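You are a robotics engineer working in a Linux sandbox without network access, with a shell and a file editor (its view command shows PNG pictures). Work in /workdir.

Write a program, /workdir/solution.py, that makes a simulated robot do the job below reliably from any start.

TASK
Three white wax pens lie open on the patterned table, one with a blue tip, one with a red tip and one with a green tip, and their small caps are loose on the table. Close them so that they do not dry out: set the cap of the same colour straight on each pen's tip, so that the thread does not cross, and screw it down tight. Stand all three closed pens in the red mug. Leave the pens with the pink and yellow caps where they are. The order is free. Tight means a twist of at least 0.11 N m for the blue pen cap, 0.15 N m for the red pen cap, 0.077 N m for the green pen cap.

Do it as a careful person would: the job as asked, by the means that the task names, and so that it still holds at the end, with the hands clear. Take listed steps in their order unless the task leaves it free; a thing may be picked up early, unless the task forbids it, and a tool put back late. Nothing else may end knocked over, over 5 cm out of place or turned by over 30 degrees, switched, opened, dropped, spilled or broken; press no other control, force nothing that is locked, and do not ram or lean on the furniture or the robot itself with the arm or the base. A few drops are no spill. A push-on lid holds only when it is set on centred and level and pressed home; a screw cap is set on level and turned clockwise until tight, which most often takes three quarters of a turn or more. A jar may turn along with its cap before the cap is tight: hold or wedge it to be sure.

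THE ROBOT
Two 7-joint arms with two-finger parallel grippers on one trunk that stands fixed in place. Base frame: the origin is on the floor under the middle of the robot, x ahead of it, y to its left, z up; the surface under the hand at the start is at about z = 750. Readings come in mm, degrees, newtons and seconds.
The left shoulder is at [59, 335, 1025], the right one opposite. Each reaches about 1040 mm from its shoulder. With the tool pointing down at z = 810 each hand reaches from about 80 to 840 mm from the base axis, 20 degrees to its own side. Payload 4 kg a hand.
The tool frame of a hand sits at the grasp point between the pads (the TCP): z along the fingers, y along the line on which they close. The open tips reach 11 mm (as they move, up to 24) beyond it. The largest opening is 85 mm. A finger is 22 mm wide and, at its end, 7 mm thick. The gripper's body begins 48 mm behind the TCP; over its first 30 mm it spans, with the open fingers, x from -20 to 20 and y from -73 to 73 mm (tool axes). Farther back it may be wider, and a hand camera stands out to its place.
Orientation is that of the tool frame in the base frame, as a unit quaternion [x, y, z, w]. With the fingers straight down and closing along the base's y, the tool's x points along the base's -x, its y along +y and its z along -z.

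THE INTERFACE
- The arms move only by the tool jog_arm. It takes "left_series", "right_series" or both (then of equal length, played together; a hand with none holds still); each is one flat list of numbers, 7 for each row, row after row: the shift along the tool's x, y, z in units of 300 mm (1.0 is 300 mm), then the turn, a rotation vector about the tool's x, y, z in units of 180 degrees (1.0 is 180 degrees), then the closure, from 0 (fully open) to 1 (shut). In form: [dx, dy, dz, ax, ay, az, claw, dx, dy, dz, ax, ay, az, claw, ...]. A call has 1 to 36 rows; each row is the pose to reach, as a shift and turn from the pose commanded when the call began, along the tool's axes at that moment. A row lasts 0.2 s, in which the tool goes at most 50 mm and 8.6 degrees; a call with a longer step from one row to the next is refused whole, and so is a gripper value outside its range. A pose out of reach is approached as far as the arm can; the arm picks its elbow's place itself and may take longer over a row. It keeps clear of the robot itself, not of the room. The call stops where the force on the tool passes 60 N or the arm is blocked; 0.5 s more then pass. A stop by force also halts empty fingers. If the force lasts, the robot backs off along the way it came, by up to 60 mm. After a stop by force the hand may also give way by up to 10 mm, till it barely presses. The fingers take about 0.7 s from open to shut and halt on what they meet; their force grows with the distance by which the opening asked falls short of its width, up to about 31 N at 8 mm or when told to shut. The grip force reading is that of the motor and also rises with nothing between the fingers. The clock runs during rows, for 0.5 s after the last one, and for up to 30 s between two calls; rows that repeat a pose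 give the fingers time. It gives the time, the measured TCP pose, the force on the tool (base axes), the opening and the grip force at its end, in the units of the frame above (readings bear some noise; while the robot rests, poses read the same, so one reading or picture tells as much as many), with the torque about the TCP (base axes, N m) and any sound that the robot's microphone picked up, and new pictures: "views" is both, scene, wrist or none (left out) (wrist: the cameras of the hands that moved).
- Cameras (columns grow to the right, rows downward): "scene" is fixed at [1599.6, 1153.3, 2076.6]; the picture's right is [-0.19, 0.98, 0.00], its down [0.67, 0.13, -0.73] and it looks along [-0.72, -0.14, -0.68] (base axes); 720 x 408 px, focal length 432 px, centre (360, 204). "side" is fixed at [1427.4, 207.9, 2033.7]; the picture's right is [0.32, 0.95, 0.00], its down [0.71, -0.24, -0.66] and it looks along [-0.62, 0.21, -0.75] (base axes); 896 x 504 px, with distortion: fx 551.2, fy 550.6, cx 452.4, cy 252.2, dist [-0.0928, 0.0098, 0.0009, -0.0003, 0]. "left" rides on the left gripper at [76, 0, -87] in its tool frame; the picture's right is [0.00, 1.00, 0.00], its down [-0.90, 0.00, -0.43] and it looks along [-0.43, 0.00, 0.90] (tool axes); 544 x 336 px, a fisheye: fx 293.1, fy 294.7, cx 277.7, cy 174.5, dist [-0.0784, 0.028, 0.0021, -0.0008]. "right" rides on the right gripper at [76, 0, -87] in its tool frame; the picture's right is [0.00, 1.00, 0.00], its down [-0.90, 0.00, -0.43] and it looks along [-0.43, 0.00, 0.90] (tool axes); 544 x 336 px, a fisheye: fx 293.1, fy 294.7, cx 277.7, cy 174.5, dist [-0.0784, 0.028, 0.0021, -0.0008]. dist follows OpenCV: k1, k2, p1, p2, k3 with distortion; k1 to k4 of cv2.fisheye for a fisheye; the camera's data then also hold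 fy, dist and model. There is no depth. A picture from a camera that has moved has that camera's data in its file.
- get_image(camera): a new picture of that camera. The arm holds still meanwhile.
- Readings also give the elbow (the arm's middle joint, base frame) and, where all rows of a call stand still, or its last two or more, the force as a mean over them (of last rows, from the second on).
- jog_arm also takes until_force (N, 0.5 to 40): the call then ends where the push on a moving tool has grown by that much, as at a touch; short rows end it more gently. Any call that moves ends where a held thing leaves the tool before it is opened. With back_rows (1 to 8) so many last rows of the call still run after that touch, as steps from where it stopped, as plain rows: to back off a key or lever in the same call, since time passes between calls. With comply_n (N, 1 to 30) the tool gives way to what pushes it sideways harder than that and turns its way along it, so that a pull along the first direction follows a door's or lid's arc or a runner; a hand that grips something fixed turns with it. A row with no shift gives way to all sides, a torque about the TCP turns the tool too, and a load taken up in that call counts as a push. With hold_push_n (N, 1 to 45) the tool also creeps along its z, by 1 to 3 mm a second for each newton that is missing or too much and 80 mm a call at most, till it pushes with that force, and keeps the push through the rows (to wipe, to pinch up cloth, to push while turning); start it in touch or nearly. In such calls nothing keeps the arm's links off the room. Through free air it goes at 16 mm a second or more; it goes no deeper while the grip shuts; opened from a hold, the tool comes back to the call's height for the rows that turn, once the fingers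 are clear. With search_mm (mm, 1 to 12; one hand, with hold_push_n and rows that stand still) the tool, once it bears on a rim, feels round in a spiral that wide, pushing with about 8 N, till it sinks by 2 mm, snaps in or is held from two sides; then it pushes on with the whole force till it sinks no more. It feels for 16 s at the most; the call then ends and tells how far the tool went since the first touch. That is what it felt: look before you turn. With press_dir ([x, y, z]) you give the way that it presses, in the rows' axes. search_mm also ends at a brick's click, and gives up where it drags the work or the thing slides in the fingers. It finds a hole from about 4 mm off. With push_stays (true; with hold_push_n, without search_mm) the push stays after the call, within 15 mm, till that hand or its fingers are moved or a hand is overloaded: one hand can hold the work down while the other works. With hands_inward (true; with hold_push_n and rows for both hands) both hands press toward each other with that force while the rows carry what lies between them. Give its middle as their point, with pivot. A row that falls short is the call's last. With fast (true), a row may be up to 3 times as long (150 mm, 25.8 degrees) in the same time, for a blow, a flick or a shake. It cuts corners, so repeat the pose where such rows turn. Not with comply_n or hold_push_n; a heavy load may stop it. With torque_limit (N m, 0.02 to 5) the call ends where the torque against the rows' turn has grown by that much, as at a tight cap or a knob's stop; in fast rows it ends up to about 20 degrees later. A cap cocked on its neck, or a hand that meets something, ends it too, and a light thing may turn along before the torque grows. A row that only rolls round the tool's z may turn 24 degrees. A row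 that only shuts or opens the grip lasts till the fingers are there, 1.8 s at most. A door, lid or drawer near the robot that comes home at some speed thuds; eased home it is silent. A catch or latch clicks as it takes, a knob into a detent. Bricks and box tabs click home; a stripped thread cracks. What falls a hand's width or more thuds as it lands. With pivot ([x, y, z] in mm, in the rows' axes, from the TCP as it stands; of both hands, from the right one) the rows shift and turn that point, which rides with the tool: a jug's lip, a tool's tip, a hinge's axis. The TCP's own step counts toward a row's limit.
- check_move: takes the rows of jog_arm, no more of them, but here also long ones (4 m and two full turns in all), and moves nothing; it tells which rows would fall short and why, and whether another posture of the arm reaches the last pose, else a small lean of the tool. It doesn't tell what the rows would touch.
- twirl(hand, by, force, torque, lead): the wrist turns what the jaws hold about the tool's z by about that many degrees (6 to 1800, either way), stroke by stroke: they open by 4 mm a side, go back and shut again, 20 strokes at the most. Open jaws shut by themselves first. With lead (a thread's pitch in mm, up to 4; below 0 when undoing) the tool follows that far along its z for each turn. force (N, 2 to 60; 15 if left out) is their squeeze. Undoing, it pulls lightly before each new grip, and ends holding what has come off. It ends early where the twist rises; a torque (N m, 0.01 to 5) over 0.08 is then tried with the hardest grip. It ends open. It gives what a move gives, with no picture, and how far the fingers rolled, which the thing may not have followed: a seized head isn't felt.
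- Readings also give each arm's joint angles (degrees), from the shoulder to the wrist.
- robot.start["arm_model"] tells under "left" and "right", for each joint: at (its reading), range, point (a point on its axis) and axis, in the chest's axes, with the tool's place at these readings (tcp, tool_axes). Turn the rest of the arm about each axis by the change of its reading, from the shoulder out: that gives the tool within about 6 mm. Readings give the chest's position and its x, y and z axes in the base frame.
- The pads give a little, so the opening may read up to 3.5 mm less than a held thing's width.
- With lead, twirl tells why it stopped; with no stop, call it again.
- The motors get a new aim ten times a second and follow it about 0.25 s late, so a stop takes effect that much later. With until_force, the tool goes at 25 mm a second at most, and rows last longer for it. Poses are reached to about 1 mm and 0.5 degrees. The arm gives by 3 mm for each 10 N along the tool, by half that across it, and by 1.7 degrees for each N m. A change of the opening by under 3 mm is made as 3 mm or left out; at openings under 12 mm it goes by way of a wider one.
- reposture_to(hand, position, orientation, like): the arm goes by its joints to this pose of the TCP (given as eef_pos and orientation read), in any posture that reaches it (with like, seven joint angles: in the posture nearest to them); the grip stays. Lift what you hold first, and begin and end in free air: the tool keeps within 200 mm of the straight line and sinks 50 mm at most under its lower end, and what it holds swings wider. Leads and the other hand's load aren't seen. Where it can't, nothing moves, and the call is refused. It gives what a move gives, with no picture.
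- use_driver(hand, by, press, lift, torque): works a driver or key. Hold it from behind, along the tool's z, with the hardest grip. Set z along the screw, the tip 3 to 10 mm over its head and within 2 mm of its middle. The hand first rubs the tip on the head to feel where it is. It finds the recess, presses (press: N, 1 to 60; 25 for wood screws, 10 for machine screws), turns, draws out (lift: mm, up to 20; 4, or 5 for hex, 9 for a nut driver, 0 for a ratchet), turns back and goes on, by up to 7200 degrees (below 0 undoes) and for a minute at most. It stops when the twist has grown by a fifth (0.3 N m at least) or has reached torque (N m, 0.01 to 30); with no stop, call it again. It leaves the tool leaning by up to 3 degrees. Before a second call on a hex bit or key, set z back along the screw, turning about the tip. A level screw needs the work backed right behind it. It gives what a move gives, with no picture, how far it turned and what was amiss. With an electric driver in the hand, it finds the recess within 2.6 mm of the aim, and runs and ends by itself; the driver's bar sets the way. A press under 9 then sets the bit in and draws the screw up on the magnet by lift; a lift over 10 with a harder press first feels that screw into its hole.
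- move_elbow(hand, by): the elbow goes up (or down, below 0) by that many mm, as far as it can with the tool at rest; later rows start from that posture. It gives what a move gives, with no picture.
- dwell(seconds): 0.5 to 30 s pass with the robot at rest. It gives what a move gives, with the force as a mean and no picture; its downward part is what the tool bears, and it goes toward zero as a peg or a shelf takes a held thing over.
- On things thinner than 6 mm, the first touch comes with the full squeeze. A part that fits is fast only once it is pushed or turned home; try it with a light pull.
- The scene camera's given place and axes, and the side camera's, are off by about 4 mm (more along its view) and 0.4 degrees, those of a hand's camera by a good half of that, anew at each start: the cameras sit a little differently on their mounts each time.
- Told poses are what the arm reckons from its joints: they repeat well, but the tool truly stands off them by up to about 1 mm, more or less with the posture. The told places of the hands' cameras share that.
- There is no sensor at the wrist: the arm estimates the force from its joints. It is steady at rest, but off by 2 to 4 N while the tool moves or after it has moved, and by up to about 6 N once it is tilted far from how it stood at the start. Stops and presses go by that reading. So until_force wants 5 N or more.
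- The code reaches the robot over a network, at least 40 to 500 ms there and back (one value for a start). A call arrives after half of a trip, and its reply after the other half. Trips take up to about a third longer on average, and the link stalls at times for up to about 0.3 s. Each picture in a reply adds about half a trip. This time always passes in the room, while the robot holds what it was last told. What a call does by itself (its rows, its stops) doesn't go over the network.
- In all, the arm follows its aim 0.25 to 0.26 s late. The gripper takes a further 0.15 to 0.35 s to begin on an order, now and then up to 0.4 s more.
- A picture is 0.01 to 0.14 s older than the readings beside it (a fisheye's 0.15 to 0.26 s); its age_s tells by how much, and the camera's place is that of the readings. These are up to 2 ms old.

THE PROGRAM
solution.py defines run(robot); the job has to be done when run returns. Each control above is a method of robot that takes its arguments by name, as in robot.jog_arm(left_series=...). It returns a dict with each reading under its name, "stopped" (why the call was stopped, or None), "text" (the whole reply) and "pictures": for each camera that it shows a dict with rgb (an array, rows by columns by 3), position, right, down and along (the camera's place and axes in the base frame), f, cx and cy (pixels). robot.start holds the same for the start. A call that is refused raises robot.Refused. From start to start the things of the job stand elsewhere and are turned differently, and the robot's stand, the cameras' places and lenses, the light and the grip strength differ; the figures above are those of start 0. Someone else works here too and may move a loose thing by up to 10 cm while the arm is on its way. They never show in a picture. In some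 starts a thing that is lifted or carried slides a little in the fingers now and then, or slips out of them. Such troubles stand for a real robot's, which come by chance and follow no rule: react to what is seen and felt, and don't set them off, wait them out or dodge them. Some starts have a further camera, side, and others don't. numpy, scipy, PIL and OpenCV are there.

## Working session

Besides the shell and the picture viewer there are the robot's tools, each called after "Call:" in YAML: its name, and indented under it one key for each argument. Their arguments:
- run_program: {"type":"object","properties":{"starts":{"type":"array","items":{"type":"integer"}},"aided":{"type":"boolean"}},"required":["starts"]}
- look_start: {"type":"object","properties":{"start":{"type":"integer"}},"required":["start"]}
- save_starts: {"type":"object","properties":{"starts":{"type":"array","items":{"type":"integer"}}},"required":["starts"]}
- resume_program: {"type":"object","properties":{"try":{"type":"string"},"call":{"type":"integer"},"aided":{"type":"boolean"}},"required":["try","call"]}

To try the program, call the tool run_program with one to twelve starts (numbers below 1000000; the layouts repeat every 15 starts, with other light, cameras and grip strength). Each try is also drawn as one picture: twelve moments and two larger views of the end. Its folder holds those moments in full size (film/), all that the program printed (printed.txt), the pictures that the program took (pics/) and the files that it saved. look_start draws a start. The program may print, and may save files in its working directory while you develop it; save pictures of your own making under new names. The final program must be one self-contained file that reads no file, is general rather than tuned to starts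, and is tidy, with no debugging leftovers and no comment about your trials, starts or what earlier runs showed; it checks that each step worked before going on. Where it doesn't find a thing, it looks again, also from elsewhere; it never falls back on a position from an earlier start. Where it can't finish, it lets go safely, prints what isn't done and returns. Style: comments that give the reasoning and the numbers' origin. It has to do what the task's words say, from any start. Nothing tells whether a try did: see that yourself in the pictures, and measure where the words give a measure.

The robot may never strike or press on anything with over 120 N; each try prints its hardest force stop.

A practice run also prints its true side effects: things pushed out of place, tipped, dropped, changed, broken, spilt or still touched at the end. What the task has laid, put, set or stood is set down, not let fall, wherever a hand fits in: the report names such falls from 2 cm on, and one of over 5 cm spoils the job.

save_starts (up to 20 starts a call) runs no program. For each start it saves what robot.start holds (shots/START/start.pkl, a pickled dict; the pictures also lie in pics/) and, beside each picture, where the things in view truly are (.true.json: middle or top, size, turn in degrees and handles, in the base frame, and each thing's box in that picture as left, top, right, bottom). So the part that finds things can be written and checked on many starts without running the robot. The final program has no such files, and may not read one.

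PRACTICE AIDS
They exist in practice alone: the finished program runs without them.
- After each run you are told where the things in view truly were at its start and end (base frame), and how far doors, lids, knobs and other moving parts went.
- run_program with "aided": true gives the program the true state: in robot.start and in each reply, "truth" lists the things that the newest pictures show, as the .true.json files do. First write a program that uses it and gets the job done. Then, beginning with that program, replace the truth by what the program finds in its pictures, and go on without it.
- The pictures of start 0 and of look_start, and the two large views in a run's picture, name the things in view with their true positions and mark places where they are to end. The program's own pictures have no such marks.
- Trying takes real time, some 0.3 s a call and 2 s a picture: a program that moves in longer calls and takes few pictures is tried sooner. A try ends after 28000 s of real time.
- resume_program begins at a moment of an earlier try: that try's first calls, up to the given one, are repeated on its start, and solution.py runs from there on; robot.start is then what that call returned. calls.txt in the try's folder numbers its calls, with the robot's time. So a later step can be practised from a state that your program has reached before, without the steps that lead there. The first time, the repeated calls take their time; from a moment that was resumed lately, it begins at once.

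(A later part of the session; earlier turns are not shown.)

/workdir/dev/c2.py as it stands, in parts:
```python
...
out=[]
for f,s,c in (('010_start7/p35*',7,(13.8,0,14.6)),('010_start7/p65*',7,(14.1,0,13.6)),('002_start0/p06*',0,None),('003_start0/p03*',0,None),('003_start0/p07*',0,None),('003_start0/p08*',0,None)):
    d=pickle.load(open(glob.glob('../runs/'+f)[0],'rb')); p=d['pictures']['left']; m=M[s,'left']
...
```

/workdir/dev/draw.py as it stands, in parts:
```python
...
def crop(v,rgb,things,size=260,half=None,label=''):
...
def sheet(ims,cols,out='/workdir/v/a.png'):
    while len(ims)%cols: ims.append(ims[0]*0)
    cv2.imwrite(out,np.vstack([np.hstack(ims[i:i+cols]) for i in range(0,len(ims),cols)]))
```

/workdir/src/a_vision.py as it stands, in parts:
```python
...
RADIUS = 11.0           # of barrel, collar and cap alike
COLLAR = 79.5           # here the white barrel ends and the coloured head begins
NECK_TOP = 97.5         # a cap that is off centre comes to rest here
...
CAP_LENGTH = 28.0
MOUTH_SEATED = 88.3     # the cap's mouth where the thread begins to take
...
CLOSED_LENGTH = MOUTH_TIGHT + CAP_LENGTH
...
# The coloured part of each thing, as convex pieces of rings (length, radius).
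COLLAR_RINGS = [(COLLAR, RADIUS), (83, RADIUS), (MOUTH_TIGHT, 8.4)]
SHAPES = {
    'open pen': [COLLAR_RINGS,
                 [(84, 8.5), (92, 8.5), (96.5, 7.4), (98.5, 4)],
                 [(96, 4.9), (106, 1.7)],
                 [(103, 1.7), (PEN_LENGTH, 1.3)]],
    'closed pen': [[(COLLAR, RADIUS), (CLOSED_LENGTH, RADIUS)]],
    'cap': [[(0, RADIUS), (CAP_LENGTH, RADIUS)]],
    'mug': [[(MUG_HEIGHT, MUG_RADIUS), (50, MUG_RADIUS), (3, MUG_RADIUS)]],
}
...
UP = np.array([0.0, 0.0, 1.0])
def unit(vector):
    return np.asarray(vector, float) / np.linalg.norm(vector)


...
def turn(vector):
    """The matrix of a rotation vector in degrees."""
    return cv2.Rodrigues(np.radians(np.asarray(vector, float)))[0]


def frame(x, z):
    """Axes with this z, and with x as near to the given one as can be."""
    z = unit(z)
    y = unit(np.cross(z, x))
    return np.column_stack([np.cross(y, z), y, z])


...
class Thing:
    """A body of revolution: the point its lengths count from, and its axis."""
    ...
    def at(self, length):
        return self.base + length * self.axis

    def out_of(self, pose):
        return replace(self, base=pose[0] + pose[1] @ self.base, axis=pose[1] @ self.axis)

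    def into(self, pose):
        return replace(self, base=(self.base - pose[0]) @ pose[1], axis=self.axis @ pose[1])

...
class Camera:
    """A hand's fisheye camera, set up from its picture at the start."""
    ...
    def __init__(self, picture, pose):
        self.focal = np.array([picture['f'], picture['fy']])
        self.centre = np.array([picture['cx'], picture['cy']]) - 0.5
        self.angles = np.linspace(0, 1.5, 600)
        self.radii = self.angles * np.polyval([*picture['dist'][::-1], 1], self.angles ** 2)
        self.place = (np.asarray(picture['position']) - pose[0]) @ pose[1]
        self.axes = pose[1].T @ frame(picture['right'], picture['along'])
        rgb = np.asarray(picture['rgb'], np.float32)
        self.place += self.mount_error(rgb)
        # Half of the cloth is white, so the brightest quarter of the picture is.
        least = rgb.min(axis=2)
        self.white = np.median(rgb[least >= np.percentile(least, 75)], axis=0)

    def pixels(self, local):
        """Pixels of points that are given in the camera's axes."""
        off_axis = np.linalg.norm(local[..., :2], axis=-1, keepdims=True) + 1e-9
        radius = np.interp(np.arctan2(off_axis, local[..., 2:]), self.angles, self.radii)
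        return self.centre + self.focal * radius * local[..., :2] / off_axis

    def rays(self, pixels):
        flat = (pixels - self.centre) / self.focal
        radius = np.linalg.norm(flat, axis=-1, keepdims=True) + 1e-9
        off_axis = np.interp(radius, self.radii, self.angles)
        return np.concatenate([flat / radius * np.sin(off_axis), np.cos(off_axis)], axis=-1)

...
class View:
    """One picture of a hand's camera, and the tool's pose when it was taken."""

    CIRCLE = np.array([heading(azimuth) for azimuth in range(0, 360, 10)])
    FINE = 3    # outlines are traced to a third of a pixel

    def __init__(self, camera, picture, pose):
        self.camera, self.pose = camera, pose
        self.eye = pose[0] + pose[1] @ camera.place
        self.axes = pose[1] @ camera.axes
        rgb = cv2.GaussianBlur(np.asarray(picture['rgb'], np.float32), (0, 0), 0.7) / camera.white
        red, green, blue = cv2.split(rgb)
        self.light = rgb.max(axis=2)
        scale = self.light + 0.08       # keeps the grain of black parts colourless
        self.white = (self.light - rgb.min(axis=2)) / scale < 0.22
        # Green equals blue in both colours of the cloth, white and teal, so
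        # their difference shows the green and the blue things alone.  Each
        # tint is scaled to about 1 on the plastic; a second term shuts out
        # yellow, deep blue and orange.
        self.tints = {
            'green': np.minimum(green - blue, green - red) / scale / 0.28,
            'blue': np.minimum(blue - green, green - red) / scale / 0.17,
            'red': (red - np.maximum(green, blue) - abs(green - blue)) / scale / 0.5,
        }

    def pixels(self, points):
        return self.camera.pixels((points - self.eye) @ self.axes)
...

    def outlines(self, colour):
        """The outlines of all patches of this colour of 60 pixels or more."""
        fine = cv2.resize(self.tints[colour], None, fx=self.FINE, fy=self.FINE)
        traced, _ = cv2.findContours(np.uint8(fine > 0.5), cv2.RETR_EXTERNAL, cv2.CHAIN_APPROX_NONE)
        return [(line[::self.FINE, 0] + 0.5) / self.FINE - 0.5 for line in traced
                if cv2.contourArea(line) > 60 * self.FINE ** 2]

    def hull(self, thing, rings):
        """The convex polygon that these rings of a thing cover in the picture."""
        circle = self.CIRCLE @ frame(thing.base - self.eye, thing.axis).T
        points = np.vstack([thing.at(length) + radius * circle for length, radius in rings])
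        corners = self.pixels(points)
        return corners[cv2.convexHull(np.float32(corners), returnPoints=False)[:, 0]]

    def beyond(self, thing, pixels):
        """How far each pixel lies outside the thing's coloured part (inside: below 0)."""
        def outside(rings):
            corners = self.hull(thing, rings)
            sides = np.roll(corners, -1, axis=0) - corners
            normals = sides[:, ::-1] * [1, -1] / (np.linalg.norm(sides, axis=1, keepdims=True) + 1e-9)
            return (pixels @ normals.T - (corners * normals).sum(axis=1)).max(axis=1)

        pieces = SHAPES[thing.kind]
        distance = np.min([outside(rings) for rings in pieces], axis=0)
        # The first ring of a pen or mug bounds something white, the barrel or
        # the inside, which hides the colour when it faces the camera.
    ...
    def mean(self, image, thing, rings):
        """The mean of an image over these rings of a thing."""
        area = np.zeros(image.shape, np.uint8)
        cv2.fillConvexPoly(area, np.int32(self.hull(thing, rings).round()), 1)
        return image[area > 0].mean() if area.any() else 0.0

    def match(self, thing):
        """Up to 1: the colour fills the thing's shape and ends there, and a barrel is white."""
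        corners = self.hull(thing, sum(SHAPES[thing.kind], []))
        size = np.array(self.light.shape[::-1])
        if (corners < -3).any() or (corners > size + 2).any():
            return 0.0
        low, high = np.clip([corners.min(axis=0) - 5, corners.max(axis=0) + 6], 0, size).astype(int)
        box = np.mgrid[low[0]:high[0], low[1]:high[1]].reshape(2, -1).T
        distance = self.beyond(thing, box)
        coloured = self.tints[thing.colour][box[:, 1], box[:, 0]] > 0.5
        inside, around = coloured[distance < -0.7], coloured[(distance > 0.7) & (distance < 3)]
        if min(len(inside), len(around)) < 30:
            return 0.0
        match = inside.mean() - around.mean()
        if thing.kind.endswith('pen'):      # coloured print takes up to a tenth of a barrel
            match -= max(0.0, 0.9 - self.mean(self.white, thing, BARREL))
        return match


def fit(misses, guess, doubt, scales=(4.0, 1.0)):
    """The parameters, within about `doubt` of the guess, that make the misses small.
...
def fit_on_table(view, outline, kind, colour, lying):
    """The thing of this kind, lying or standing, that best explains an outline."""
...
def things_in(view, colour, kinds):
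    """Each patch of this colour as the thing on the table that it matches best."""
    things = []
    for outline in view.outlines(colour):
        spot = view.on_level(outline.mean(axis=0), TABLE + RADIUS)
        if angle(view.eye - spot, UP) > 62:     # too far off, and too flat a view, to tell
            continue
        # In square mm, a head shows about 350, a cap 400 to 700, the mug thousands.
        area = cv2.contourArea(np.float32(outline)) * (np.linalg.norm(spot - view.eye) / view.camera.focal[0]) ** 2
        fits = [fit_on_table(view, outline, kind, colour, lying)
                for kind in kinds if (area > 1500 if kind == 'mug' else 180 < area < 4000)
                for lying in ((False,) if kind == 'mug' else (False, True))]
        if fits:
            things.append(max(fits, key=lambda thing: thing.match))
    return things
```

View /workdir/shots/0/pics/000_side.png

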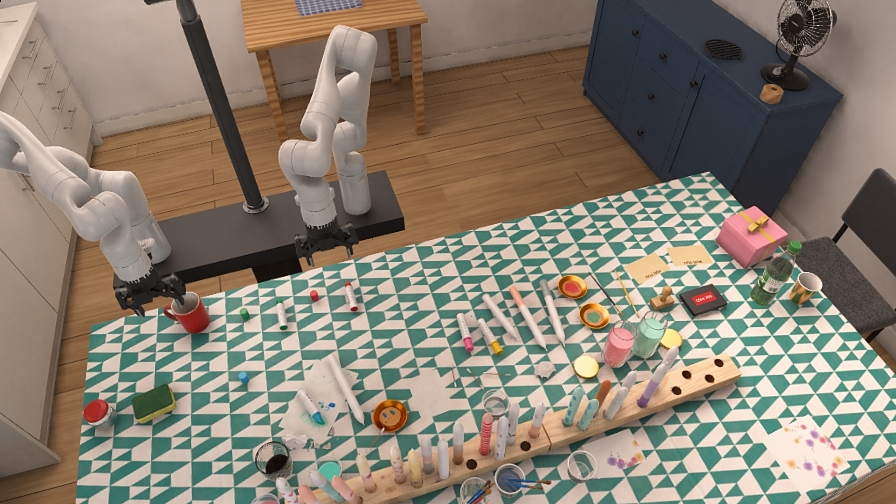

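```bash
cd /workdir/src; python3 - <<'E'
s=open('a_vision.py').read()
s=s.replace("""        self.white = np.median(rgb[least >= np.percentile(least, 75)], axis=0)
""","""        self.white = np.median(rgb[least >= np.percentile(least, 75)], axis=0)
        # White may be overexposed; the cloth's teal, whose blue is 0.97 of its green, is not.
        red, green, blue = cv2.split(rgb / self.white)
        teal = (red < 0.7 * green) & (green > 0.3)
        if teal.mean() > 0.05:
            self.white[2] *= np.median(blue[teal] / green[teal]) / 0.97
""")
s=s.replace("""        rgb = cv2.GaussianBlur(np.asarray(picture['rgb'], np.float32), (0, 0), 0.7) / camera.white
        red, green, blue = cv2.split(rgb)
""","""        raw = cv2.GaussianBlur(np.asarray(picture['rgb'], np.float32), (0, 0), 0.7)
        rgb = raw / camera.white
        red, green, blue = cv2.split(rgb)
        blue[raw[..., 2] > 245] *= 1.25     # the lit top of a blue thing may be overexposed
""")
s=s.replace("""abs(green - blue)) / scale / 0.5,
        }
""","""abs(green - blue)) / scale / 0.5,
        }
        self.teal = ((green - red) / scale > 0.3) & (abs(0.97 * green - blue) / scale < 0.05)
""")
s=s.replace("coloured[distance < -0.7], coloured[(distance > 0.7) & (distance < 3)]","coloured[distance < -0.5], coloured[(distance > 0.5) & (distance < 3)]")
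s=s.replace("UP) > 62: ","UP) > 52: ")
s+='''

def gripped(thing):
    """The thing, in the tool frame, as the closing fingers leave it: midway between them."""
    return replace(thing, base=thing.base * [1, 0, 1], axis=unit(thing.axis * [1, 0, 1]))


def fit_held(views, loads, doubts):
    """Where the things are that the hands hold, or have between their open fingers.

    `loads` has (tool pose, thing in the tool frame) for each side, `doubts` by
    how much each may have shifted and turned along and about the tool's axes.
    Returns the things in the base frame, as the right arm reckons it.  The two
    arms' reckonings differ by a millimetre or so, which is fitted as well.
    """
    def placed(values):
        slips = {'left': values[:3], 'right': np.zeros(3)}
        things = {}
        for (side, (pose, thing)), change in zip(loads.items(), values[5:].reshape(-1, 6)):
            length = CAP_LENGTH / 2 if thing.kind == 'cap' else MOUTH_SEATED
            axis = turn(change[3:]) @ thing.axis
            moved = replace(thing, base=thing.at(length) + change[:3] - length * axis, axis=axis)
            things[side] = moved.out_of((pose[0] + slips[side], pose[1]))
        return things, slips

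    def beyond(values, side, pixels):
        things, slips = placed(values)
        # Blur makes a camera's outlines a fraction of a pixel too fat or too lean.
        fat = values[3 if side == 'left' else 4]
        return np.min([views[side].beyond(replace(thing, base=thing.base - slips[side]), pixels)
                       for thing in things.values()], axis=0) - fat

    doubt = np.concatenate([[1.5, 1.5, 1.5, 0.3, 0.3], *(doubts[side] for side in loads)])
    guess = np.zeros(len(doubt))
    colour = next(thing.colour for _, thing in loads.values())
    near = {}
    for side, view in views.items():
        pixels = np.vstack([np.zeros((0, 2)), *view.outlines(colour)])
        near[side] = pixels[beyond(guess, side, pixels) < 35]
    values = fit(lambda values: np.concatenate([beyond(values, side, near[side]) for side in views]),
                 guess, doubt, (10, 3, 1))
    # The match is the share of the things' area that shows their colour, hidden or not.
    things, slips = placed(values)
    for thing in things.values():
        thing.match = max(view.mean(view.tints[colour] > 0.5, replace(thing, base=thing.base - slips[side]),
                                    SHAPES[thing.kind][0]) for side, view in views.items())
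    return things
'''
open('a_vision.py','w').write(s)
E
cd ../dev; cat > v4.py <<'E'
from v1 import *; from draw import *; import glob
def L(f): return pickle.load(open(glob.glob('../runs/'+f+'*')[0],'rb'))
def cams(s):
    d=pickle.load(open(f'../shots/{s}/start.pkl','rb')); return {h:Camera(d['pictures'][h],pose(d,h)) for h in('left','right')}
def tr(d,n):
    t=d['truth']; t=t['things'] if isinstance(t,dict) else t
    return np.array([x for x in t if x['name']==n][0]['centre'])
np.set_printoptions(precision=2)
D=[4,.5,3,.5,3,.5]; ims=[]; rng=np.random.default_rng(0)
for s,col,t,fl,fr in((7,'blue',28,'010_start7/p15','010_start7/p14'),(7,'blue',28,'010_start7/p17','010_start7/p16'),(0,'red',0,'002_start0/p15','002_start0/p14'),(0,'red',0,'003_start0/p03','003_start0/p02'),(0,'red',0,'003_start0/p05','003_start0/p04'),(0,'red',0,'003_start0/p07','003_start0/p06')):
    C=cams(s); dl,dr=L(fl),L(fr); V={'left':View(C['left'],dl['pictures']['left'],pose(dl,'left')),'right':View(C['right'],dr['pictures']['right'],pose(dr,'right'))}
    a=np.array([np.cos(np.radians(t)),0,np.sin(np.radians(t))]); pc=tr(dl,col+' wax pen'); cc=tr(dr,col+' pen cap')
    for k in range(3):
        n=rng.normal(size=(4,3))*(k>0)
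        pen=Thing('open pen',col,(pc-V['left'].pose[0])@V['left'].pose[1]-55.5*a+3*n[0],a+.03*n[2]); cap=Thing('cap',col,np.array([0,0,33.])+2*n[1],np.array([0,0,-1.])+.03*n[3])
        t0=time.time(); R=fit_held(V,{'left':(V['left'].pose,gripped(pen)),'right':(V['right'].pose,gripped(cap))},{'left':D,'right':D})
        F=frame(V['right'].pose[1][:,0],R['left'].axis); p,c=R['left'],R['right']
        print(fl,'rel',(c.base-p.base)@F,'true',(cc-pc)@frame(F[:,0],V['left'].pose[1]@a)+[0,0,41.5],'tilt',np.degrees(c.axis@F)[:2],'pen',p.into(V['left'].pose).at(55.5),np.degrees(np.arcsin(p.into(V['left'].pose).axis[1:])),'cap',c.into(V['right'].pose).base,np.degrees(c.into(V['right'].pose).axis[:2]),round(p.match,2),round(c.match,2),round(time.time()-t0,1))
    ims+=[crop(V[h],d['pictures'][h]['rgb'],[p,c],390,75) for h,d in(('left',dl),('right',dr))]
sheet(ims,4)
for s,col,t,f in((7,'green',0,'010_start7/p35'),(7,'red',0,'010_start7/p65'),(7,'red',0,'010_start7/p71'),(7,'blue',28,'010_start7/p07'),(7,'green',0,'010_start7/p33')):
    d=L(f); v=View(cams(s)['left'],d['pictures']['left'],pose(d,'left')); a=np.array([np.cos(np.radians(t)),0,np.sin(np.radians(t))]); q=(tr(d,col+' wax pen')-v.pose[0])@v.pose[1]
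    for k in range(3):
        n=rng.normal(size=(4,3))*(k>0)
        p=fit_held({'left':v},{'left':(v.pose,gripped(Thing('open pen',col,q-55.5*a+4*n[0],a+.05*n[1])))},{'left':D})['left'].into(v.pose)
        print(f,q,p.at(55.5),np.degrees(np.arcsin(p.axis[1:])),round(p.match,2))
E
python3 v4.py
```

```text
010_start7/p15 rel [ -0.69  -1.8  117.54] true [ -0.01  -0.24 117.26] tilt [ 8.53 -2.04] pen [12.29 -0.53 24.99] [-0.38 30.39] cap [-1.84  0.17 34.28] [ 8.13 -0.35] 1.0 0.99 0.6
010_start7/p15 rel [ -0.75  -1.46 117.36] true [ -0.01  -0.24 117.26] tilt [ 8.71 -1.53] pen [12.38 -0.46 25.3 ] [-0.4  29.87] cap [-1.85  0.17 34.25] [ 8.28 -0.34] 1.0 0.99 0.5
010_start7/p15 rel [ -0.72  -1.86 117.51] true [ -0.01  -0.24 117.26] tilt [ 8.53 -2.14] pen [12.27 -0.57 24.91] [-0.38 30.49] cap [-1.9   0.17 34.36] [ 8.13 -0.35] 1.0 1.0 0.6
010_start7/p17 rel [ -1.04   0.07 100.08] true [  0.05   0.56 100.69] tilt [8.75 0.27] pen [13.71  0.53 27.08] [-0.38 28.13] cap [-0.78  0.07 32.67] [ 8.81 -0.36] 1.0 0.99 0.4
010_start7/p17 rel [-0.9   1.11 97.85] true [  0.05   0.56 100.69] tilt [5.28 2.88] pen [15.02  1.33 29.37] [-0.02 25.1 ] cap [ 0.45 -0.14 32.67] [5.7  0.04] 1.0 0.98 0.6
010_start7/p17 rel [ -0.96   0.19 100.1 ] true [  0.05   0.56 100.69] tilt [8.32 0.56] pen [13.49  0.47 27.13] [-0.37 27.8 ] cap [-0.75  0.06 32.82] [ 8.39 -0.32] 1.0 0.99 0.5
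002_start0/p15 rel [ -0.13   6.78 118.95] true [  0.61   7.07 118.59] tilt [ 9.06 -1.72] pen [17.96  0.08 14.55] [-0.42  1.42] cap [-1.87  0.1  33.18] [ 8.59 -0.14] 1.0 0.99 0.6
002_start0/p15 rel [  0.07   6.6  118.67] true [  0.61   7.07 118.59] tilt [ 7.83 -1.33] pen [17.69 -0.03 14.62] [-0.51  1.34] cap [-1.86  0.36 33.71] [ 7.31 -0.44] 1.0 0.99 0.7
002_start0/p15 rel [  1.19   5.38 119.23] true [  0.62   7.07 118.59] tilt [ 2.35 -3.33] pen [15.4  -0.94 14.08] [-0.36  3.  ] cap [-1.9   0.62 35.61] [ 1.41 -0.07] 1.0 0.97 0.8
003_start0/p03 rel [ -1.15   0.29 115.56] true [  0.   -1.  116.5] tilt [0.87 1.3 ] pen [10.92 -1.14 16.01] [-0.25 -1.61] cap [-2.31  0.16 37.53] [0.85 0.65] 0.99 0.98 0.6
003_start0/p03 rel [ -1.14   0.41 115.51] true [  0.   -1.  116.5] tilt [0.81 1.49] pen [11.01 -1.09 16.08] [-0.27 -1.8 ] cap [-2.26  0.16 37.49] [0.78 0.65] 0.99 0.97 0.7
003_start0/p03 rel [ -1.15   0.19 115.6 ] true [  0.   -1.  116.5] tilt [0.88 1.16] pen [10.79 -1.22 15.97] [-0.25 -1.47] cap [-2.38  0.16 37.62] [0.86 0.65] 0.99 0.98 0.6
003_start0/p05 rel [ -1.39  -1.58 102.14] true [  0.   -1.  103.5] tilt [ 8.19 -0.17] pen [14.41 -1.21 15.51] [0.15 0.95] cap [-2.25  0.19 34.82] [ 8.45 -0.43] 1.0 0.99 0.4
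003_start0/p05 rel [ -1.37  -1.89 102.28] true [  0.   -1.  103.5] tilt [ 8.08 -0.97] pen [14.11 -1.39 15.16] [0.22 1.75] cap [-2.36  0.19 34.97] [ 8.4  -0.43] 1.0 0.99 0.5
003_start0/p05 rel [ -1.44  -1.28 101.97] true [  0.   -1.  103.5] tilt [8.52 0.57] pen [14.77 -1.03 15.84] [0.08 0.2 ] cap [-2.18  0.17 34.65] [ 8.71 -0.42] 1.0 0.99 0.5
003_start0/p07 rel [-0.42 -0.07 86.92] true [ 0.05 -0.05 88.5 ] tilt [5.86 2.14] pen [14.93  0.35 15.74] [-0.05 -1.5 ] cap [-0.06  0.16 33.57] [ 5.75 -0.48] 0.99 0.99 0.4
003_start0/p07 rel [ 4.29 -0.08 90.5 ] true [ 0.05 -0.05 88.5 ] tilt [-0.16  2.06] pen [13.89 -0.06 15.78] [ 0.04 -1.37] cap [ 4.29  0.16 31.04] [-0.18 -0.52] 0.98 0.97 0.7
003_start0/p07 rel [-0.43 -0.04 86.88] true [ 0.05 -0.05 88.5 ] tilt [5.75 2.42] pen [14.75  0.21 15.87] [-0.03 -1.78] cap [-0.19  0.16 33.79] [ 5.66 -0.48] 0.99 0.99 0.5
010_start7/p35 [13.28  0.45 15.  ] [13.32 -0.02 16.26] [-0.03  1.43] 0.99
010_start7/p35 [13.28  0.45 15.  ] [13.24 -0.02 16.05] [-0.04  2.04] 0.99
010_start7/p35 [13.28  0.45 15.  ] [13.25 -0.01 16.51] [-0.04  1.35] 0.99
010_start7/p65 [14.3  -0.27 13.59] [13.99 -0.01 15.19] [0.25 0.88] 0.99
010_start7/p65 [14.3  -0.27 13.59] [14.11 -0.01 15.03] [0.25 0.65] 0.98
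010_start7/p65 [14.3  -0.27 13.59] [14.12 -0.01 14.78] [0.26 0.95] 0.98
010_start7/p71 [13.7   0.37 13.28] [13.65  0.29 15.99] [-0.29  0.95] 0.99
010_start7/p71 [13.7   0.37 13.28] [13.63  0.29 16.11] [-0.29  0.88] 0.99
010_start7/p71 [13.7   0.37 13.28] [13.62  0.3  16.25] [-0.29  0.74] 0.99
010_start7/p07 [13.    0.15 26.16] [14.09  0.22 25.05] [-0.43 30.67] 0.63
010_start7/p07 [13.    0.15 26.16] [12.81  0.25 29.57] [-0.51 29.84] 0.66
010_start7/p07 [13.    0.15 26.16] [15.43  0.2  20.43] [-0.36 29.94] 0.62
010_start7/p33 [13.84  0.17 14.66] [13.4  -0.19 15.66] [0.09 1.93] 0.99
010_start7/p33 [13.84  0.17 14.66] [13.43 -0.18 15.33] [0.08 2.23] 0.99
010_start7/p33 [13.84  0.17 14.66] [13.43 -0.19 15.48] [0.09 2.05] 0.99
```

View /workdir/v/a.png

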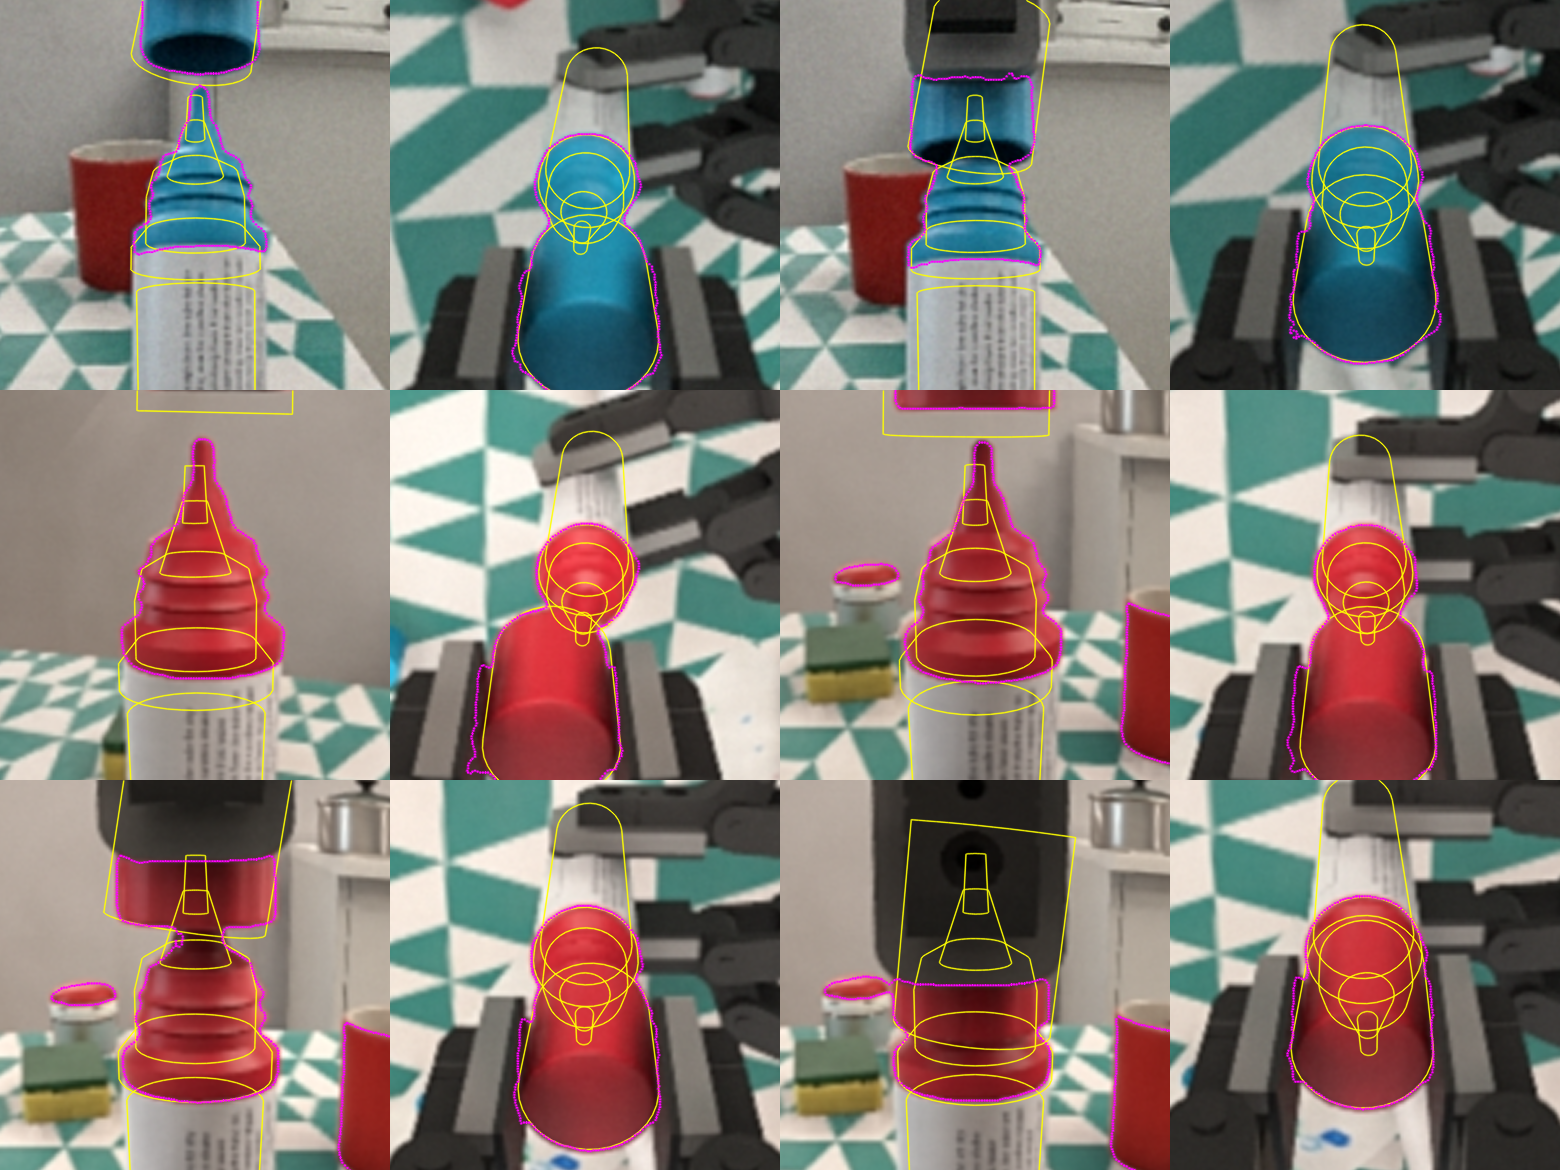

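```bash
cd /workdir/src; python3 - <<'E'
s=open('a_vision.py').read()
s=s.replace("""        rgb = raw / camera.white
        red, green, blue = cv2.split(rgb)
        blue[raw""","""        self.rgb = rgb = raw / camera.white
        red, green, blue = cv2.split(rgb)
        blue[raw""")
a=s.index("    def outlines(self"); b=s.index("    def hull(self")
s=s[:a]+'''    def outlines(self, colour):
        """The outlines of all patches of this colour of 50 pixels or more.

        Each point is moved across the outline to where the colour changes
        fastest.  Points with no clear change are left out: there the patch is
        only a glow that the plastic throws on a finger.
        """
        traced, _ = cv2.findContours(np.uint8(self.tints[colour] > 0.5), cv2.RETR_EXTERNAL, cv2.CHAIN_APPROX_NONE)
        across = np.arange(-2.5, 3.0, 0.5)
        outlines = []
        for line in (line[:, 0].astype(float) for line in traced if cv2.contourArea(line) > 50):
            along = np.roll(line, 2, axis=0) - np.roll(line, -2, axis=0)
            normals = along[:, ::-1] * [1, -1] / (np.linalg.norm(along, axis=1, keepdims=True) + 1e-9)
            samples = np.float32(line[:, None] + across[:, None] * normals[:, None])
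            changes = np.diff(cv2.remap(self.rgb, samples, None, cv2.INTER_LINEAR,
                                        borderMode=cv2.BORDER_REPLICATE), axis=1)
            whole = changes.sum(axis=1)
            weights = np.maximum((changes * whole[:, None]).sum(axis=2), 1e-6) ** 3
            shifts = weights @ (across[1:] - 0.25) / weights.sum(axis=1)
            clear = np.linalg.norm(whole, axis=1) > 0.2
            if clear.sum() >= 15:
                outlines.append((line + shifts[:, None] * normals)[clear])
        return outlines

'''+s[b:]
s=s.replace("    FINE = 3    # outlines are traced to a third of a pixel\n","")
s=s.replace("'cap': [[(0, RADIUS), (CAP_LENGTH, RADIUS)]],","'cap': [[(0, 10.8), (27, 10.8), (CAP_LENGTH, 9.8)]],")
s=s.replace("""                                    SHAPES[thing.kind][0]) for side, view in views.items())
""","""                                    SHAPES[thing.kind][0]) for side, view in views.items())
    fit_held.values = values  #DBG
""")
open('a_vision.py','w').write(s)
E
cd ../dev; cat > v5.py <<'E'
# profile from the side: (s, r) of outline points, given the fitted pose
exec(open('v4.py').read().split("D=[4")[0])
import a_vision
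from scipy.optimize import least_squares
D=[4,.5,3,.5,3,.5]
# caps on the table: fit radius and chamfer
data=[]
for s,f,h,cols in((7,'010_start7/p09','right',['blue']),(7,'010_start7/p37','right',['green','blue']),(7,'010_start7/p30','left',['green','blue']),(7,'010_start7/p32','left',['green','blue']),(0,'002_start0/p08','right',['red']),(0,'002_start0/p09','right',['red']),(0,'002_start0/p03','left',['red']),(0,'002_start0/p02','left',['red'])):
    d=L(f); v=View(cams(s)[h],d['pictures'][h],pose(d,h))
    for col in cols:
        c=tr(d,col+' pen cap'); o=min(v.outlines(col),key=lambda o:np.linalg.norm(o.mean(0)-v.pixels(c))); data.append((v,o,c,col,f))
        t=fit_on_table(v,o,'cap',col,False); print(f,col,t.at(14)-c,round(t.match,2),'lying',round(fit_on_table(v,o,'cap',col,True).match,2),'fat',v.beyond(t,o).mean().round(2),v.beyond(t,o).std().round(2))
def res(x):
    SHAPES['cap']=[[(0,x[0]),(x[2]-x[1],x[0]),(x[2],x[0]-x[1])]]
    return np.concatenate([v.beyond(Thing('cap',col,np.r_[c[:2]+x[3+2*i:5+2*i],750],UP),o) for i,(v,o,c,col,f) in enumerate(data)])
r=least_squares(res,np.r_[10.8,1,28,np.zeros(2*len(data))],loss='cauchy',f_scale=.5); print(r.x)
ims=[]
for s,col,f in((7,'green','010_start7/p35'),(0,'red','002_start0/p06'),(0,'red','003_start0/p03'),(0,'red','003_start0/p08')):
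    d=L(f); v=View(cams(s)['left'],d['pictures']['left'],pose(d,'left')); c=tr(d,col+' wax pen'); a=v.pose[1][:,0]; b=c-55.5*a
    o=np.vstack(v.outlines(col)); ray=v.camera.rays(o)@v.axes.T; n=np.cross(ray,a); n/=np.linalg.norm(n,axis=1,keepdims=True); rr=n@(v.eye-b)
    m=np.cross(ray,n); ss=(m@(v.eye-b))/(m@a); k=(ss>87)&(ss<95)&(abs(rr)<12); rr-=(rr[k][rr[k]>0].mean()+rr[k][rr[k]<0].mean())/2
    im=np.full((1000,300,3),255,np.uint8)
    for q in range(76,126): cv2.line(im,(0,(126-q)*20),(300,(126-q)*20),(200,200,200)); cv2.putText(im,str(q),(265,(126-q)*20+4),0,.4,(0,0,0))
    for q in range(13): cv2.line(im,(q*20,0),(q*20,1000),(200,200,200) if q%5 else (90,90,90))
    for S,R in zip(ss,rr): cv2.circle(im,(int(abs(R)*20),int((126-S)*20)),2,(0,0,255) if R>0 else (255,0,0),-1)
    ims.append(im)
sheet(ims,4)
E
python3 v5.py
```

```text
010_start7/p09 blue [ 0.06 -0.47  0.  ] 0.98 lying 0.78 fat -0.31 0.22
010_start7/p37 green [-0.23 -0.54  0.  ] 0.99 lying 0.64 fat -0.13 0.43
010_start7/p37 blue [0.13 0.22 0.  ] 0.99 lying 0.86 fat -0.28 0.31
010_start7/p30 green [ 0.51 -0.5   0.  ] 0.99 lying 0.82 fat -0.38 0.63
010_start7/p30 blue [ 0.61 -0.17  0.  ] 0.93 lying 0.62 fat -0.49 0.63
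010_start7/p32 green [ 0.07 -0.46  0.  ] 0.99 lying 0.56 fat -0.39 0.8
010_start7/p32 blue [0.35 0.05 0.  ] 0.97 lying 0.61 fat -0.53 0.63
002_start0/p08 red [0.75 2.21 0.  ] 1.0 lying 0.81 fat -0.09 0.18
002_start0/p09 red [-0.66 -0.25  0.  ] 0.99 lying 0.82 fat -0.41 0.27
002_start0/p03 red [-1.15  1.84  0.  ] 0.93 lying 0.86 fat -1.11 0.89
002_start0/p02 red [-0.97  2.63  0.  ] 0.9 lying 0.86 fat -1.39 1.27
[10.57  0.25 27.45 -0.01 -0.46 -0.21 -0.4   0.08  0.11  0.55 -0.31  0.66 -0.09  0.1  -0.43  0.34  0.05  0.7   2.21 -0.81 -0.22 -1.33  2.06 -1.24  2.86]
```

View /workdir/v/a.png

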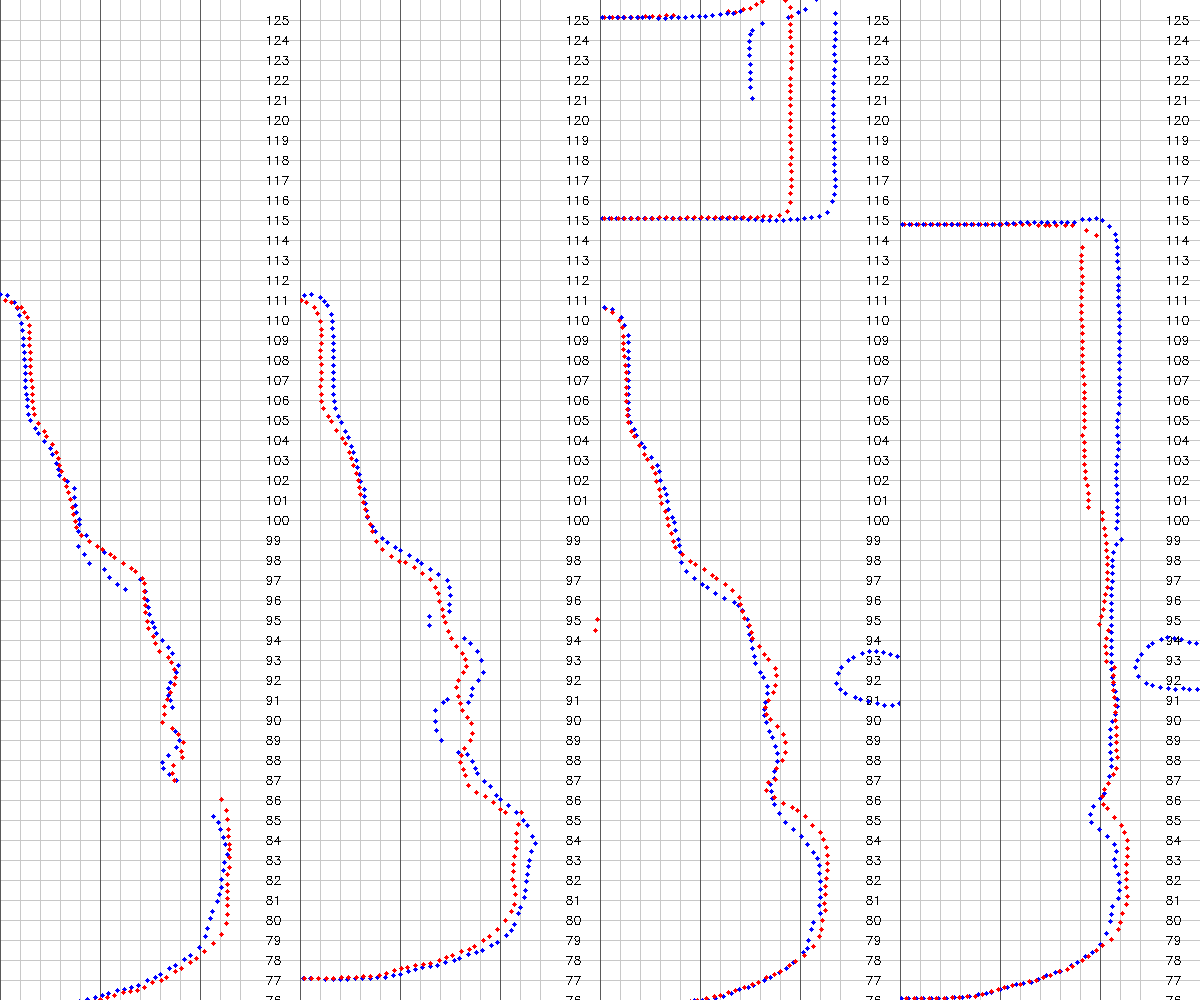

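```bash
cd /workdir/src; python3 - <<'E'
s=open('a_vision.py').read()
a=s.index("COLLAR_RINGS ="); b=s.index("    'mug': [[")
s=s[:a]+'''SHAPES = {
    'open pen': [[(COLLAR, 11.1), (83.3, 11.1), (85.8, 8.4)],
                 [(83, 8.55), (93, 8.55), (96.5, 7.2), (98.2, 4)],
                 [(95, 4.7), (102.5, 3), (105.3, 1.35)],
                 [(103, 1.35), (110.8, 1.35)]],
    'closed pen': [[(COLLAR, 11), (CLOSED_LENGTH, 10.6)]],
    'cap': [[(0, 10.65), (27, 10.65), (27.6, 10)]],
'''+s[b:]
s=s.replace("axis=1) > 0.2\n","axis=1) > 0.13\n").replace("COLLAR = 79.5 ","COLLAR = 80.0 ")
open('a_vision.py','w').write(s)
E
cd ../dev; cat > v6.py <<'E'
exec(open('v4.py').read().split("D=[4")[0])
ims=[]
for s,f,h,cols in((7,'010_start7/p09','right',['blue']),(7,'010_start7/p37','right',['green']),(7,'010_start7/p30','left',['green','blue']),(7,'010_start7/p32','left',['green','blue']),(0,'002_start0/p07','right',['red']),(0,'002_start0/p08','right',['red']),(0,'002_start0/p09','right',['red']),(0,'002_start0/p03','left',['red']),(0,'002_start0/p02','left',['red']),(0,'002_start0/p01','left',['red'])):
    d=L(f); v=View(cams(s)[h],d['pictures'][h],pose(d,h))
    for col in cols:
        c=tr(d,col+' pen cap'); o=min(v.outlines(col),key=lambda o:np.linalg.norm(o.mean(0)-v.pixels(c)))
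        t=fit_on_table(v,o,'cap',col,False); ims.append(crop(v,d['pictures'][h]['rgb'],[t],label=f'{f[-3:]} {(t.at(14)-c)[:2]} {t.match:.2f}'))
sheet(ims,6,'/workdir/v/b.png')
E
python3 v6.py; sed -i 's/,round(time.time()-t0,1))/,fit_held.values[:5])/' v4.py; python3 v4.py
```

```text
010_start7/p15 rel [ -0.11  -0.49 117.66] true [ -0.01  -0.24 117.26] tilt [ 0.94 -0.29] pen [11.54 -0.89 25.71] [ 0.24 28.38] cap [-0.95  0.05 34.5 ] [ 1.14 -0.12] 1.0 0.99 [ 0.77  0.35 -1.88 -0.18  0.4 ]
010_start7/p15 rel [ -0.14  -0.59 117.6 ] true [ -0.01  -0.24 117.26] tilt [ 1.22 -0.47] pen [11.76 -0.8  25.72] [ 0.23 28.56] cap [-0.9   0.05 34.35] [ 1.42 -0.12] 1.0 0.99 [ 0.63 -0.1  -1.78 -0.2   0.4 ]
010_start7/p15 rel [ -0.12  -0.54 117.63] true [ -0.01  -0.24 117.26] tilt [ 1.01 -0.38] pen [11.58 -0.88 25.67] [ 0.23 28.47] cap [-0.96  0.05 34.5 ] [ 1.2  -0.12] 1.0 0.99 [ 0.75  0.17 -1.9  -0.19  0.41]
010_start7/p17 rel [ -0.02  -0.22 100.54] true [  0.05   0.56 100.69] tilt [0.04 0.52] pen [12.31 -0.19 26.7 ] [-0.01 27.68] cap [-0.2   0.39 33.63] [ 0.47 -0.16] 1.0 0.99 [-0.05 -0.   -1.08 -0.    0.3 ]
010_start7/p17 rel [ -0.05  -0.35 100.65] true [  0.05   0.56 100.69] tilt [0.12 0.11] pen [12.19 -0.34 26.42] [ 0.03 28.09] cap [-0.34  0.39 33.76] [ 0.59 -0.15] 1.0 0.99 [ 0.13  0.45 -1.11  0.04  0.33]
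010_start7/p17 rel [  0.04  -0.08 100.55] true [  0.05   0.56 100.69] tilt [-0.26  0.99] pen [12.2  -0.2  26.88] [ 0.01 27.23] cap [-0.13  0.4  33.64] [ 0.19 -0.17] 1.0 0.99 [ 0.    0.79 -0.95  0.08  0.29]
002_start0/p15 rel [  0.35   6.31 118.97] true [  0.61   7.07 118.59] tilt [ 0.82 -2.41] pen [18.11  0.17 14.47] [0.15 1.68] cap [-0.77  0.12 33.07] [0.8  0.09] 0.99 0.98 [-0.64  0.58 -1.12  0.09  0.16]
002_start0/p15 rel [  0.35   6.36 119.  ] true [  0.61   7.07 118.59] tilt [ 0.6  -2.31] pen [17.88  0.07 14.54] [0.15 1.59] cap [-0.87  0.13 33.25] [0.6  0.07] 0.99 0.98 [-0.56  0.67 -1.32  0.1   0.19]
002_start0/p15 rel [  0.39   6.23 119.  ] true [  0.61   7.07 118.59] tilt [ 0.63 -2.53] pen [17.87  0.05 14.43] [0.14 1.83] cap [-0.89  0.13 33.3 ] [0.55 0.07] 0.99 0.98 [-0.48  0.52 -1.36  0.08  0.2 ]
003_start0/p03 rel [ -0.91  -0.95 115.5 ] true [  0.   -1.  116.5] tilt [ 0.43 -0.64] pen [13.52 -0.09 15.13] [-0.47  0.59] cap [-1.24  0.01 34.99] [0.18 0.4 ] 0.99 0.98 [ 0.08  0.41 -0.72 -0.1   0.37]
003_start0/p03 rel [ -0.9   -0.92 115.47] true [  0.   -1.  116.5] tilt [ 0.39 -0.58] pen [13.54 -0.08 15.15] [-0.48  0.53] cap [-1.23  0.   34.99] [0.14 0.4 ] 0.99 0.98 [ 0.07  0.36 -0.72 -0.11  0.36]
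003_start0/p03 rel [ -0.91  -0.99 115.53] true [  0.   -1.  116.5] tilt [ 0.43 -0.69] pen [13.41 -0.14 15.1 ] [-0.48  0.64] cap [-1.29  0.01 35.06] [0.19 0.4 ] 0.99 0.98 [ 0.13  0.48 -0.8  -0.08  0.38]
003_start0/p05 rel [ -0.54  -1.32 102.83] true [  0.   -1.  103.5] tilt [0.96 0.08] pen [13.17 -1.18 16.05] [-0.4   0.09] cap [-1.82  0.08 35.4 ] [0.67 0.17] 0.99 0.98 [ 1.15 -0.89 -1.35 -0.22  0.43]
003_start0/p05 rel [ -0.56  -1.58 102.93] true [  0.   -1.  103.5] tilt [ 0.91 -0.6 ] pen [12.88 -1.37 15.75] [-0.34  0.77] cap [-1.98  0.08 35.58] [0.69 0.17] 0.99 0.99 [ 1.3  -0.82 -1.53 -0.17  0.46]
003_start0/p05 rel [ -0.55  -1.13 102.75] true [  0.   -1.  103.5] tilt [1.04 0.57] pen [13.3  -1.12 16.26] [-0.43 -0.4 ] cap [-1.79  0.08 35.37] [0.72 0.17] 0.99 0.98 [ 1.11 -0.97 -1.31 -0.24  0.43]
003_start0/p07 rel [-0.29 -0.16 87.86] true [ 0.05 -0.05 88.5 ] tilt [1.71 1.64] pen [14.41  0.5  15.7 ] [-0.42 -1.32] cap [ 0.02  0.23 33.17] [ 1.23 -0.15] 0.98 0.98 [-0.49  0.09 -0.25  0.    0.14]
003_start0/p07 rel [ 5.62  0.04 94.38] true [ 0.05 -0.05 88.5 ] tilt [-1.16  2.79] pen [12.29 -0.39 16.35] [-0.39 -2.23] cap [ 4.99  0.15 28.73] [-1.62 -0.4 ] 0.97 0.97 [ 0.41  0.04 -2.42 -0.05 -0.27]
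003_start0/p07 rel [-0.29 -0.13 87.82] true [ 0.05 -0.05 88.5 ] tilt [1.54 1.96] pen [14.23  0.36 15.85] [-0.39 -1.65] cap [-0.11  0.23 33.38] [ 1.09 -0.15] 0.99 0.98 [-0.37 -0.06 -0.52 -0.03  0.18]
010_start7/p35 [13.28  0.45 15.  ] [13.51 -0.02 14.68] [-0.15  1.15] 0.96
010_start7/p35 [13.28  0.45 15.  ] [13.39 -0.03 14.47] [-0.16  1.87] 0.97
010_start7/p35 [13.28  0.45 15.  ] [13.45 -0.02 14.89] [-0.16  1.13] 0.97
010_start7/p65 [14.3  -0.27 13.59] [14.13  0.1  14.38] [ 0.02 -0.06] 0.97
010_start7/p65 [14.3  -0.27 13.59] [14.26  0.09 14.3 ] [ 0.04 -0.4 ] 0.96
010_start7/p65 [14.3  -0.27 13.59] [14.26  0.1  14.03] [ 0.03 -0.07] 0.96
010_start7/p71 [13.7   0.37 13.28] [14.02  0.17 14.87] [-0.24 -0.2 ] 0.98
010_start7/p71 [13.7   0.37 13.28] [14.    0.18 15.02] [-0.25 -0.31] 0.98
010_start7/p71 [13.7   0.37 13.28] [13.99  0.19 15.2 ] [-0.27 -0.49] 0.98
010_start7/p07 [13.    0.15 26.16] [13.62 -0.17 25.74] [ 0.14 28.99] 0.66
010_start7/p07 [13.    0.15 26.16] [12.86 -0.23 28.44] [ 0.15 29.02] 0.67
010_start7/p07 [13.    0.15 26.16] [14.65 -0.07 22.05] [ 0.09 29.18] 0.62
010_start7/p33 [13.84  0.17 14.66] [13.5   0.23 16.65] [-0.34 -0.98] 0.98
010_start7/p33 [13.84  0.17 14.66] [13.52  0.24 16.41] [-0.36 -0.75] 0.98
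010_start7/p33 [13.84  0.17 14.66] [13.52  0.24 16.47] [-0.35 -0.84] 0.98
```

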